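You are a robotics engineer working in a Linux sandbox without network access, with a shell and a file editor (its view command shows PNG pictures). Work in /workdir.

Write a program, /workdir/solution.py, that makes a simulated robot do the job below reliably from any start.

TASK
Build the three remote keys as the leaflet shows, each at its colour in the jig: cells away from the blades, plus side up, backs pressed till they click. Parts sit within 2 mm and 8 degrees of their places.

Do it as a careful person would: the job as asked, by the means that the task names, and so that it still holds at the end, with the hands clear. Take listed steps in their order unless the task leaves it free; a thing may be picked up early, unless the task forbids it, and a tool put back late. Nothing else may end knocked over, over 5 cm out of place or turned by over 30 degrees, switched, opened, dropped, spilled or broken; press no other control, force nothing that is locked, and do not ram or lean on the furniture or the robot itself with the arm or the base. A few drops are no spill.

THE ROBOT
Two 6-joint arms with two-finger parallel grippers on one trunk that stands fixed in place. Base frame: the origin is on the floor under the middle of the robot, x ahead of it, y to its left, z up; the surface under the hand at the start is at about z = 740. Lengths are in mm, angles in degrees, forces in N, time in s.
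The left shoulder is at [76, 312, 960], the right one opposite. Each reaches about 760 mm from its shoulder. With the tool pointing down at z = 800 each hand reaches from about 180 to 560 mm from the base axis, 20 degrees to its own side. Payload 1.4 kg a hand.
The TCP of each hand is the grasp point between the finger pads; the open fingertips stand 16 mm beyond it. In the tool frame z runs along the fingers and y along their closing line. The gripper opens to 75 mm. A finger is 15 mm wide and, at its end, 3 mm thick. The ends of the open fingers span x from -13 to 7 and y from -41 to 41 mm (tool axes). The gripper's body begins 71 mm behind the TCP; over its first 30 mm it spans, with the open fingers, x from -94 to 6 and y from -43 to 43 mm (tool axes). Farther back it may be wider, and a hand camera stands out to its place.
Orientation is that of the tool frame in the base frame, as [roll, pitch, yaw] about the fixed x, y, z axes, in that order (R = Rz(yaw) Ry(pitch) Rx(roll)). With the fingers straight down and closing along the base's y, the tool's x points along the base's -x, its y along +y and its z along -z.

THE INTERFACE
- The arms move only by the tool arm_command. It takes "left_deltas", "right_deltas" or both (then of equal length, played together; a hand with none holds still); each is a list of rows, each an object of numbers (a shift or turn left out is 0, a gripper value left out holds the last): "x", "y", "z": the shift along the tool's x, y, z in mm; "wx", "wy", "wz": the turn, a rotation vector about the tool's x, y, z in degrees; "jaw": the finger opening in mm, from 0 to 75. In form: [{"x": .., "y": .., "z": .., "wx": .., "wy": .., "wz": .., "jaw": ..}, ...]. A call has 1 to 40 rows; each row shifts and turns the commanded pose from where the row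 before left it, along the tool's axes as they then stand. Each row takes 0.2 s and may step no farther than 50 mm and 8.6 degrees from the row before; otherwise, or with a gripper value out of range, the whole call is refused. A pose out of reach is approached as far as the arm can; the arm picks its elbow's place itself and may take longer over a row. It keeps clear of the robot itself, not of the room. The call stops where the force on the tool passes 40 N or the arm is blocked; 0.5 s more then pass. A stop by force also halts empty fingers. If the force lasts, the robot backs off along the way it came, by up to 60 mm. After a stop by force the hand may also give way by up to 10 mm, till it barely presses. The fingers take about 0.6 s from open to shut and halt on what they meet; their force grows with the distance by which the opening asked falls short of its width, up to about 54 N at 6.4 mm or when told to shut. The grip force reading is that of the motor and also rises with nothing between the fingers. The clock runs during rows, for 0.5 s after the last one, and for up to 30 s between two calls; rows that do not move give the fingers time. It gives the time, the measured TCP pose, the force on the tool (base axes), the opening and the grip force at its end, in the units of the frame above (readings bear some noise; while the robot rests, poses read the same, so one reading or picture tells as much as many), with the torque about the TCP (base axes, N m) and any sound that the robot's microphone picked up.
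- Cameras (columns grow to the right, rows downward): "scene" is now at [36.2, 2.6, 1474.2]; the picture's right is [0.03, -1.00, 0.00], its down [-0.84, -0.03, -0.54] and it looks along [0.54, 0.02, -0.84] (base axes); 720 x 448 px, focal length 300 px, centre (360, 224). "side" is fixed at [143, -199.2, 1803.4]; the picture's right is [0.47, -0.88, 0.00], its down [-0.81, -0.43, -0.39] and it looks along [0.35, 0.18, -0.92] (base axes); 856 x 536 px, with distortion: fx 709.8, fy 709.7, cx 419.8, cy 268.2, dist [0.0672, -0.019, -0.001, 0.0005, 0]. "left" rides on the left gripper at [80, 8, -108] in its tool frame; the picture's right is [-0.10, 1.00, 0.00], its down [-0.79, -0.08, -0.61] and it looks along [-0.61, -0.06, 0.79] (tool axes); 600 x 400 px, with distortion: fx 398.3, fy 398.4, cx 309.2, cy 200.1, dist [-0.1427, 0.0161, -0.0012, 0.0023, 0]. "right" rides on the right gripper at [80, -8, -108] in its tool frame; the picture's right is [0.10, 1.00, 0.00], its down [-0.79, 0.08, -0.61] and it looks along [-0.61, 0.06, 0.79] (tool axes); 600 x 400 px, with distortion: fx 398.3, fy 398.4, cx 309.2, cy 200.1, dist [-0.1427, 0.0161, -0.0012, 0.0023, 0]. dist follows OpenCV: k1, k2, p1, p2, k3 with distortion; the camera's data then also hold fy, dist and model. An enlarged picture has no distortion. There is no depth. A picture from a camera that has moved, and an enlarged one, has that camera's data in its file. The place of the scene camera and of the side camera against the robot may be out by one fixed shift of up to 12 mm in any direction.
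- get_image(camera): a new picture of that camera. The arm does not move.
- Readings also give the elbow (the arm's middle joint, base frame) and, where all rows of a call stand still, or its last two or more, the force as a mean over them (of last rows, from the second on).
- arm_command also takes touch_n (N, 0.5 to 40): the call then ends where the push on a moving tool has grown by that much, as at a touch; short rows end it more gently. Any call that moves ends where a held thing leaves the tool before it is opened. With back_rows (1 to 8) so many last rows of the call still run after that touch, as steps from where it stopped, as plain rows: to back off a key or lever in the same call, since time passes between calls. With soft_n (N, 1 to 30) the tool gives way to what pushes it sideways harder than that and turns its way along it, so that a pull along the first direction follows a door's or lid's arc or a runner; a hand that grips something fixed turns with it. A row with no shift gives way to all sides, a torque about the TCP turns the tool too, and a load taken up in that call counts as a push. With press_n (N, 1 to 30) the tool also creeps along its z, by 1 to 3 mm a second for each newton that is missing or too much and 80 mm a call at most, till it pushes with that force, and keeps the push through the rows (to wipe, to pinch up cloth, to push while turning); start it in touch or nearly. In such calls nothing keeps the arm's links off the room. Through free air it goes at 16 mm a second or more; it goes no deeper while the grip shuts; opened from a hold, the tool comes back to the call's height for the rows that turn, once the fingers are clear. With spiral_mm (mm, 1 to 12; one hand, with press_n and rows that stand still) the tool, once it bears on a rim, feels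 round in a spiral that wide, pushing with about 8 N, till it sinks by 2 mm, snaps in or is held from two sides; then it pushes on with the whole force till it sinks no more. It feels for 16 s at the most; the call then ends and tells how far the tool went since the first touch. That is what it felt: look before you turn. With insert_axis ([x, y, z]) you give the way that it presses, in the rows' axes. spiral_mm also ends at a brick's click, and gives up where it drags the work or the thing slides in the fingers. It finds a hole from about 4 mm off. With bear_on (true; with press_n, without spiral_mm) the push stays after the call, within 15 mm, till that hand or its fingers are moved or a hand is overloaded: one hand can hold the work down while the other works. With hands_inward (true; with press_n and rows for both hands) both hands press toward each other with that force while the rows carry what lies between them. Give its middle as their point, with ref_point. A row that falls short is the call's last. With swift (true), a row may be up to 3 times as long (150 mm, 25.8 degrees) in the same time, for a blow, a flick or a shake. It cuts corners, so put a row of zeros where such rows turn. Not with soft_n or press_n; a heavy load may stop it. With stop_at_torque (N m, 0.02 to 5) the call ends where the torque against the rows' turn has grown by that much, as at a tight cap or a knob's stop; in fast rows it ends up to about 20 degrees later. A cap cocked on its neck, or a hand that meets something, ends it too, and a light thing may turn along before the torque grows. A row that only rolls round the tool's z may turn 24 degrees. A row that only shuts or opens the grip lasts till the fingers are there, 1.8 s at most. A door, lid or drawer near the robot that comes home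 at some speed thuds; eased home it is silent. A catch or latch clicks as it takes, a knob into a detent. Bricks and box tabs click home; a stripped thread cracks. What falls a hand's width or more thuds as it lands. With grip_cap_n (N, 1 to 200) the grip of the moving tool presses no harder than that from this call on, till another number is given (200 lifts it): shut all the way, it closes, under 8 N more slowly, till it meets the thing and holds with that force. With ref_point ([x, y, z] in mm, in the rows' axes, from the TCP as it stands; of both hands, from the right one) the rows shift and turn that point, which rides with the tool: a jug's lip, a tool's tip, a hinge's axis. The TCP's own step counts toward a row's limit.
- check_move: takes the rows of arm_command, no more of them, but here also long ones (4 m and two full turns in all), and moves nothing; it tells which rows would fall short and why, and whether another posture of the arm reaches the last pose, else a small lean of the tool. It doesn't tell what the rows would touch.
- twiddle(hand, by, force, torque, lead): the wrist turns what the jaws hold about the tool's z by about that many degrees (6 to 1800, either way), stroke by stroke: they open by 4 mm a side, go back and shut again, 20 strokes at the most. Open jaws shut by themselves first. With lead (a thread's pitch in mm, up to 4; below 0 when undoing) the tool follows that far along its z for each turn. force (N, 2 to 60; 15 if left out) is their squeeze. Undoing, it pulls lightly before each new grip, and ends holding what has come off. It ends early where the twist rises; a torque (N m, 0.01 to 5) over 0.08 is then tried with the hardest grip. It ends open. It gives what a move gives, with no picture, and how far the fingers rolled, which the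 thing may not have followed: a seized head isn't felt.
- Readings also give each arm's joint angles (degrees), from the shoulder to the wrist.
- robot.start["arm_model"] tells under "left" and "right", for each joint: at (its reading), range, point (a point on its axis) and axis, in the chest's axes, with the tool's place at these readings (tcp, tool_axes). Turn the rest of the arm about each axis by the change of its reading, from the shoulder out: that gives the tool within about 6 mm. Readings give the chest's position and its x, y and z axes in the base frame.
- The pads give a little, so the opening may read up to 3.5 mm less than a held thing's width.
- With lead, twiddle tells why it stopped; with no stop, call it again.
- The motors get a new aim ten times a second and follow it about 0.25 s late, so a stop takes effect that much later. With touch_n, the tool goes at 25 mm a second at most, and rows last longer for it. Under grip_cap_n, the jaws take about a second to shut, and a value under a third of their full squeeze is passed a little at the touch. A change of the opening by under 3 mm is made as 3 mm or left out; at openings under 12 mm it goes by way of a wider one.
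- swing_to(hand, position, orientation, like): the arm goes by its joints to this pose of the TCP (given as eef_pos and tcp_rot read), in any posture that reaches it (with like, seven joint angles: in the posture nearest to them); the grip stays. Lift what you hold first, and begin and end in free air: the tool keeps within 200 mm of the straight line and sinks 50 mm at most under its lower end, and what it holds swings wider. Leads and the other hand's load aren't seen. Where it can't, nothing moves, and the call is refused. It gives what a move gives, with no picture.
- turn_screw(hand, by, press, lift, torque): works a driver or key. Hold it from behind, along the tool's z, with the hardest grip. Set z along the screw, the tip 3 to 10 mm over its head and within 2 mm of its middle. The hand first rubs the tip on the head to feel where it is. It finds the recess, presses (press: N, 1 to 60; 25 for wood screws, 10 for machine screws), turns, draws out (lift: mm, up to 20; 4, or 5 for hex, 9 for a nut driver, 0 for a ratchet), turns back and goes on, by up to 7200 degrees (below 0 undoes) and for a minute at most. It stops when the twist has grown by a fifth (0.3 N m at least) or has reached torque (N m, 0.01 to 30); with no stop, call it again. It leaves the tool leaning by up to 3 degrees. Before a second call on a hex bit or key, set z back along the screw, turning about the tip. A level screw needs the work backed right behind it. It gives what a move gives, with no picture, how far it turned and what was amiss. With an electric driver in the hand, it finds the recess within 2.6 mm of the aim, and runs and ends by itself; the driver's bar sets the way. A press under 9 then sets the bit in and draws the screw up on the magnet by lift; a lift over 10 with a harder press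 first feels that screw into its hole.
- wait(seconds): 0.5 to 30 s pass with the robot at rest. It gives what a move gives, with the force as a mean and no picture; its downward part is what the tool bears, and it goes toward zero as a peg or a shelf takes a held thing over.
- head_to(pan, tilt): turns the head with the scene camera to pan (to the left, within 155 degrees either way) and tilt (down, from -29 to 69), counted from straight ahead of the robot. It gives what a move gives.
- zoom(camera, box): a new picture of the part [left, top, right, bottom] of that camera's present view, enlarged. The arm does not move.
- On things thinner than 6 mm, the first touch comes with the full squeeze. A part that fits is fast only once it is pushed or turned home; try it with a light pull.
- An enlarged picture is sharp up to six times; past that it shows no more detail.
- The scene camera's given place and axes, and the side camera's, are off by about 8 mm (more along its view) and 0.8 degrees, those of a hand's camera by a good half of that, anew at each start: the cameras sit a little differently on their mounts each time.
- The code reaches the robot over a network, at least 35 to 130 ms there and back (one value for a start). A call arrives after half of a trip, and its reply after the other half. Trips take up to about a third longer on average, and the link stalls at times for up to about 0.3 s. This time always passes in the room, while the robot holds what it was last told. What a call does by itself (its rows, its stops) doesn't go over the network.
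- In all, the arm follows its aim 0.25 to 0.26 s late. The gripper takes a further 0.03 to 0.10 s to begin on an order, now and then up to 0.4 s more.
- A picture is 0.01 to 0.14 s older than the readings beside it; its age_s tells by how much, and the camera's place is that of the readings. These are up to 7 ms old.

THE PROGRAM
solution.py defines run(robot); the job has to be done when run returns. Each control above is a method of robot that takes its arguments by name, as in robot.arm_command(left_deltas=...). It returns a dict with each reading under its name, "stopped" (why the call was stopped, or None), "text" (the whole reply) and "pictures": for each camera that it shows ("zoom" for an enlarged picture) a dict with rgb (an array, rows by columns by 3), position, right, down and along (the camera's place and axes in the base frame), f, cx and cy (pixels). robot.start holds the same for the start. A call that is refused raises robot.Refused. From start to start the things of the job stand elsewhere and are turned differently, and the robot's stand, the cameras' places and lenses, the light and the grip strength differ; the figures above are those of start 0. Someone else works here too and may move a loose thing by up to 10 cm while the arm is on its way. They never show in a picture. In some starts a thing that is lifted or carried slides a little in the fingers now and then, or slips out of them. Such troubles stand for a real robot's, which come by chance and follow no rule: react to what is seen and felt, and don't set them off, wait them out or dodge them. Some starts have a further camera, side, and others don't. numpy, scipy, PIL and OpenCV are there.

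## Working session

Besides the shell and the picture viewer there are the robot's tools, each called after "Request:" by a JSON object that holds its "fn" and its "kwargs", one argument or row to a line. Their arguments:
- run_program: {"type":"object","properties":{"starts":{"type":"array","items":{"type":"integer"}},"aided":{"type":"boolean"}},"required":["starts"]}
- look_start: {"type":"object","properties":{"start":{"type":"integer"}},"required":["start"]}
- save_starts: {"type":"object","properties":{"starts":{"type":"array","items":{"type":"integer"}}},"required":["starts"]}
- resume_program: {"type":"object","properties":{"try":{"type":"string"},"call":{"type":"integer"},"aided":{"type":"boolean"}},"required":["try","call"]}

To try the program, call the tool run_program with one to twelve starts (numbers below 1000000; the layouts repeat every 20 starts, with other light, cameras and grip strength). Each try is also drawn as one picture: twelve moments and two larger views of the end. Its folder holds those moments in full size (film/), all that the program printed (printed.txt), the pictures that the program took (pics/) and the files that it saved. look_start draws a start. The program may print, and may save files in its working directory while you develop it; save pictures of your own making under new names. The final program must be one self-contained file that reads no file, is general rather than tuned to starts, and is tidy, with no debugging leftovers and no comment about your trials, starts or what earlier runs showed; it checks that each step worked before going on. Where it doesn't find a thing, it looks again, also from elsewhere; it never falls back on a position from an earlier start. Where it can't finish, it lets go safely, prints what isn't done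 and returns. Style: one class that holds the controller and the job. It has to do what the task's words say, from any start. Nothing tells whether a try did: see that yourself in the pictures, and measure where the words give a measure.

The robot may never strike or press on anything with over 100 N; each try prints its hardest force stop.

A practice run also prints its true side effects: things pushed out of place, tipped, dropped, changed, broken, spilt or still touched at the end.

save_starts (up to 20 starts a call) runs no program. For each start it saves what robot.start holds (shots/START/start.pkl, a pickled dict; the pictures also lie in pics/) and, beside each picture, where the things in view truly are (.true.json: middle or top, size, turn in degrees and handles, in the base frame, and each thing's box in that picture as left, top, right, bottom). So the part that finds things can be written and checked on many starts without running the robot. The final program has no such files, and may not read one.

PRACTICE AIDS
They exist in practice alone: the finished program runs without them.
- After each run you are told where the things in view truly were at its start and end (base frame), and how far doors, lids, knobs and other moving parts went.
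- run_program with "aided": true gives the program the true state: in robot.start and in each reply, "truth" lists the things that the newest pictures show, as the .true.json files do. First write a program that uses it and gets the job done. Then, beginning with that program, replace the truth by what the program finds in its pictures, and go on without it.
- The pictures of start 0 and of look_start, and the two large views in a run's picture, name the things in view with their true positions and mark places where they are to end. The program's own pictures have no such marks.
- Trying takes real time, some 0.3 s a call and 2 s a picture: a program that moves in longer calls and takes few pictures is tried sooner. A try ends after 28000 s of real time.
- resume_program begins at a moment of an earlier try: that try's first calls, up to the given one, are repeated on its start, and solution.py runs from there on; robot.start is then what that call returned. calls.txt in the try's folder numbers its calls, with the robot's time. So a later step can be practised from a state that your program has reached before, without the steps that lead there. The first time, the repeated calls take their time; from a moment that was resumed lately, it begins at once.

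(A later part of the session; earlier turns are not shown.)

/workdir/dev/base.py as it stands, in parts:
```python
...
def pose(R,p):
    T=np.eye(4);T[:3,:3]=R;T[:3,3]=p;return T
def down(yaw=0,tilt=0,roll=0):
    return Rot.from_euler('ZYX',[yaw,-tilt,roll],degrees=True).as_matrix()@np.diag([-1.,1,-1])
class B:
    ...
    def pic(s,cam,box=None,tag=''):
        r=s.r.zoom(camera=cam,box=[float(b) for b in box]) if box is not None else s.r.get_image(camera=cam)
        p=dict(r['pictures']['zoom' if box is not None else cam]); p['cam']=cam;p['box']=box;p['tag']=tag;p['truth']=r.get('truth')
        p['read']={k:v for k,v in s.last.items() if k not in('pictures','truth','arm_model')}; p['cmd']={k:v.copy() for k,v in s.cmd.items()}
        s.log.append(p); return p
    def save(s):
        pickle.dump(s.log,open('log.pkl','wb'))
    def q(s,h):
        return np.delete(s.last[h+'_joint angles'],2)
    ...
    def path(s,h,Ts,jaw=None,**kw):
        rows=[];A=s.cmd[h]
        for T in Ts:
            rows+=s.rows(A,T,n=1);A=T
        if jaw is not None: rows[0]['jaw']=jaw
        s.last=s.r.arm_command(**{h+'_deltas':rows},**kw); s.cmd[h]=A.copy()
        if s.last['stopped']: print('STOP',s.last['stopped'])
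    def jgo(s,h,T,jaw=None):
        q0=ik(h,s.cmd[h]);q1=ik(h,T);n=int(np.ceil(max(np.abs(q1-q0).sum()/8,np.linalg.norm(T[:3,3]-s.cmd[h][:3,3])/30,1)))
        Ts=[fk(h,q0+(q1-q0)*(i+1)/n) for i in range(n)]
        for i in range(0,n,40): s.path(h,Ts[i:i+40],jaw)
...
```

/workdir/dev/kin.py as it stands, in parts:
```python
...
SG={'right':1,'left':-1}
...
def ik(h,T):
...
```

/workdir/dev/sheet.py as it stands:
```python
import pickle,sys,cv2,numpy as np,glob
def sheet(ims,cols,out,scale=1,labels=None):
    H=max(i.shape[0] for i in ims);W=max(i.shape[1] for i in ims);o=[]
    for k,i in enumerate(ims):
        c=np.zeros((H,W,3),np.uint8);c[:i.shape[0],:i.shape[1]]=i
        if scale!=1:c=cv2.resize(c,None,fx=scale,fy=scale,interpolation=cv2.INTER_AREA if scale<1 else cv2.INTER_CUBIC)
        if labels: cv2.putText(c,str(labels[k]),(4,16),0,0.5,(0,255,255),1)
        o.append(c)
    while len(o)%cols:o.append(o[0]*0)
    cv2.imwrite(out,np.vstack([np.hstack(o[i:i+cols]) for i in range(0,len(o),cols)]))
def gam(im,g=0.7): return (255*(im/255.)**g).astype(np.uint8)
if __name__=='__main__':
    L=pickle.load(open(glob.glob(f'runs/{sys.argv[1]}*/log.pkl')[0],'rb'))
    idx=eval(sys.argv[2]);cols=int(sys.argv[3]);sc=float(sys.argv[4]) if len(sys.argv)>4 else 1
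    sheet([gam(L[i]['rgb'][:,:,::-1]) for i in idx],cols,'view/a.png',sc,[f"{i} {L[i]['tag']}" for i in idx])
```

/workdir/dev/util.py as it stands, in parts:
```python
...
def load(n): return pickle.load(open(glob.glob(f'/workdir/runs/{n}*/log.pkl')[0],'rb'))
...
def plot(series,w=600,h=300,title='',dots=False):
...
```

View /workdir/view/a.png

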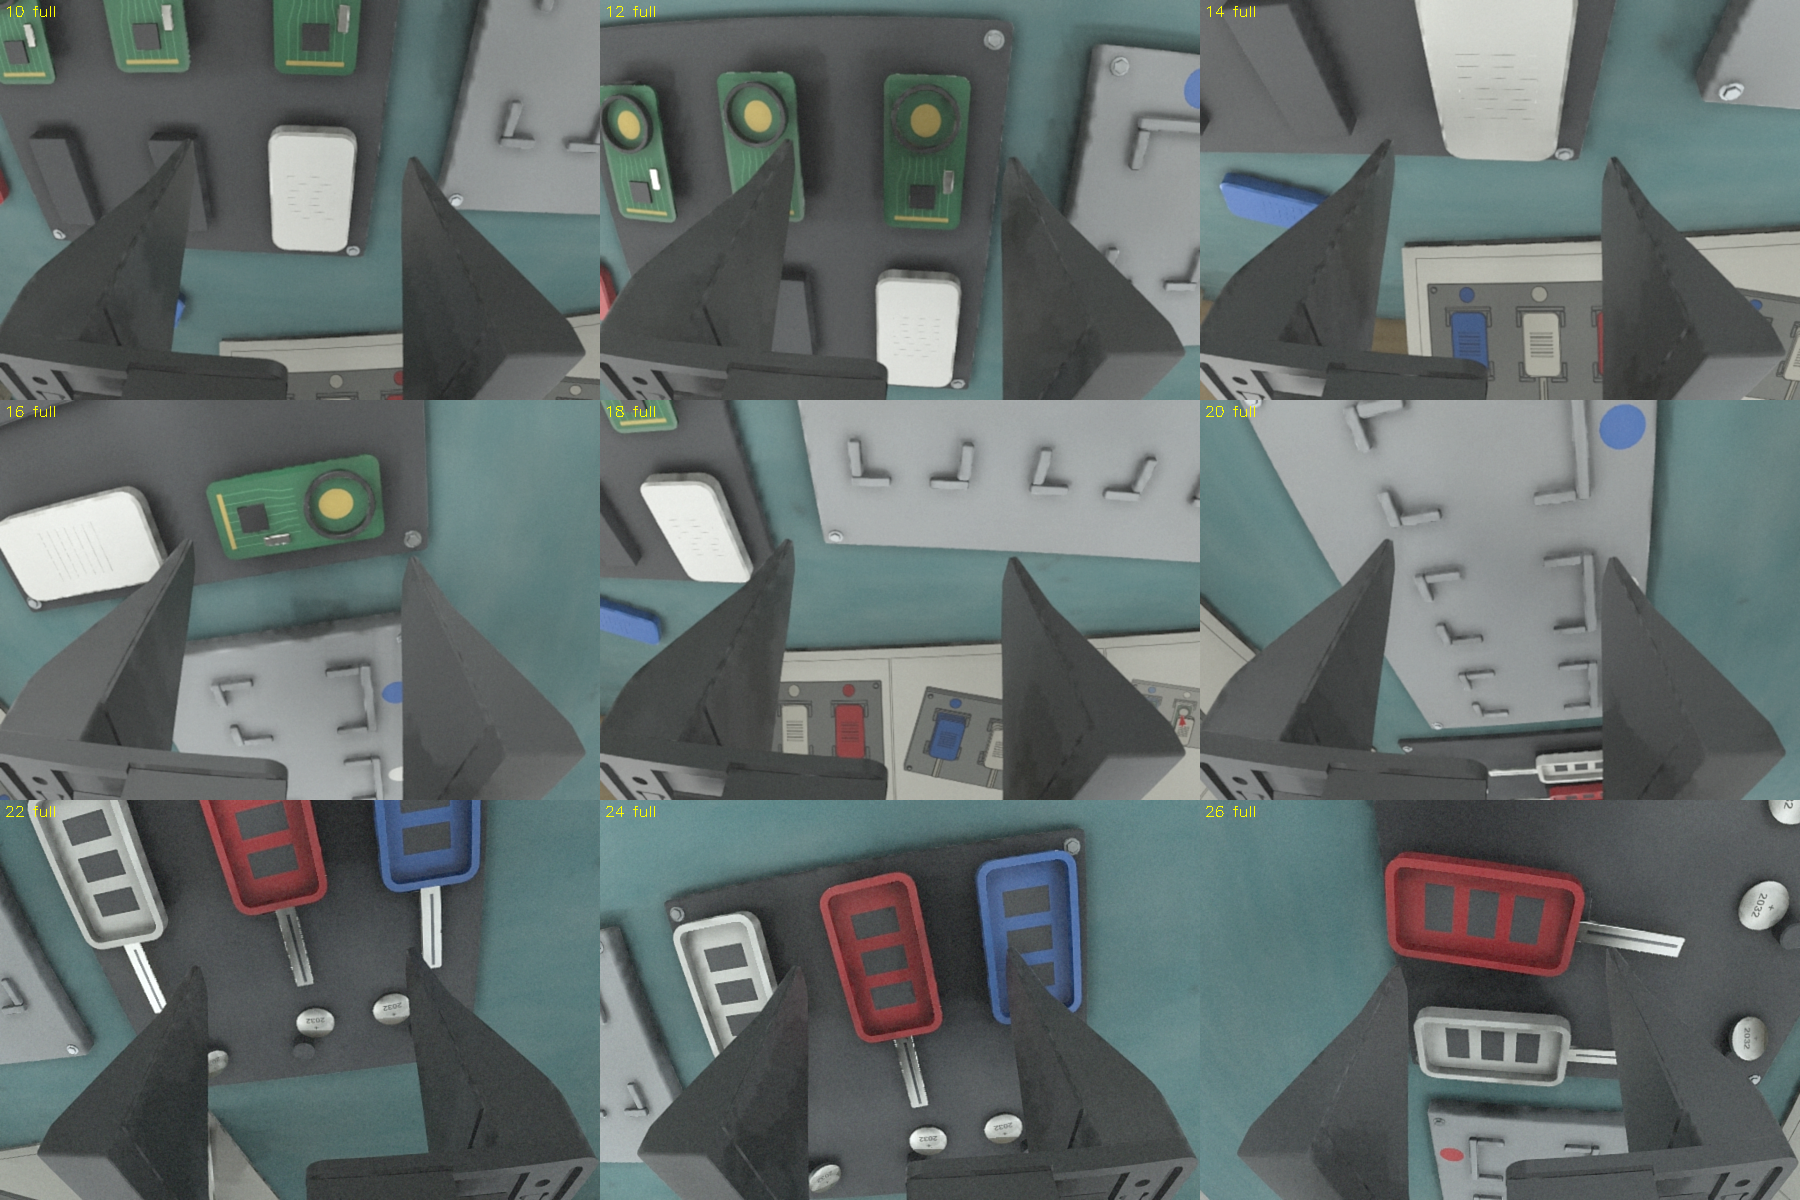

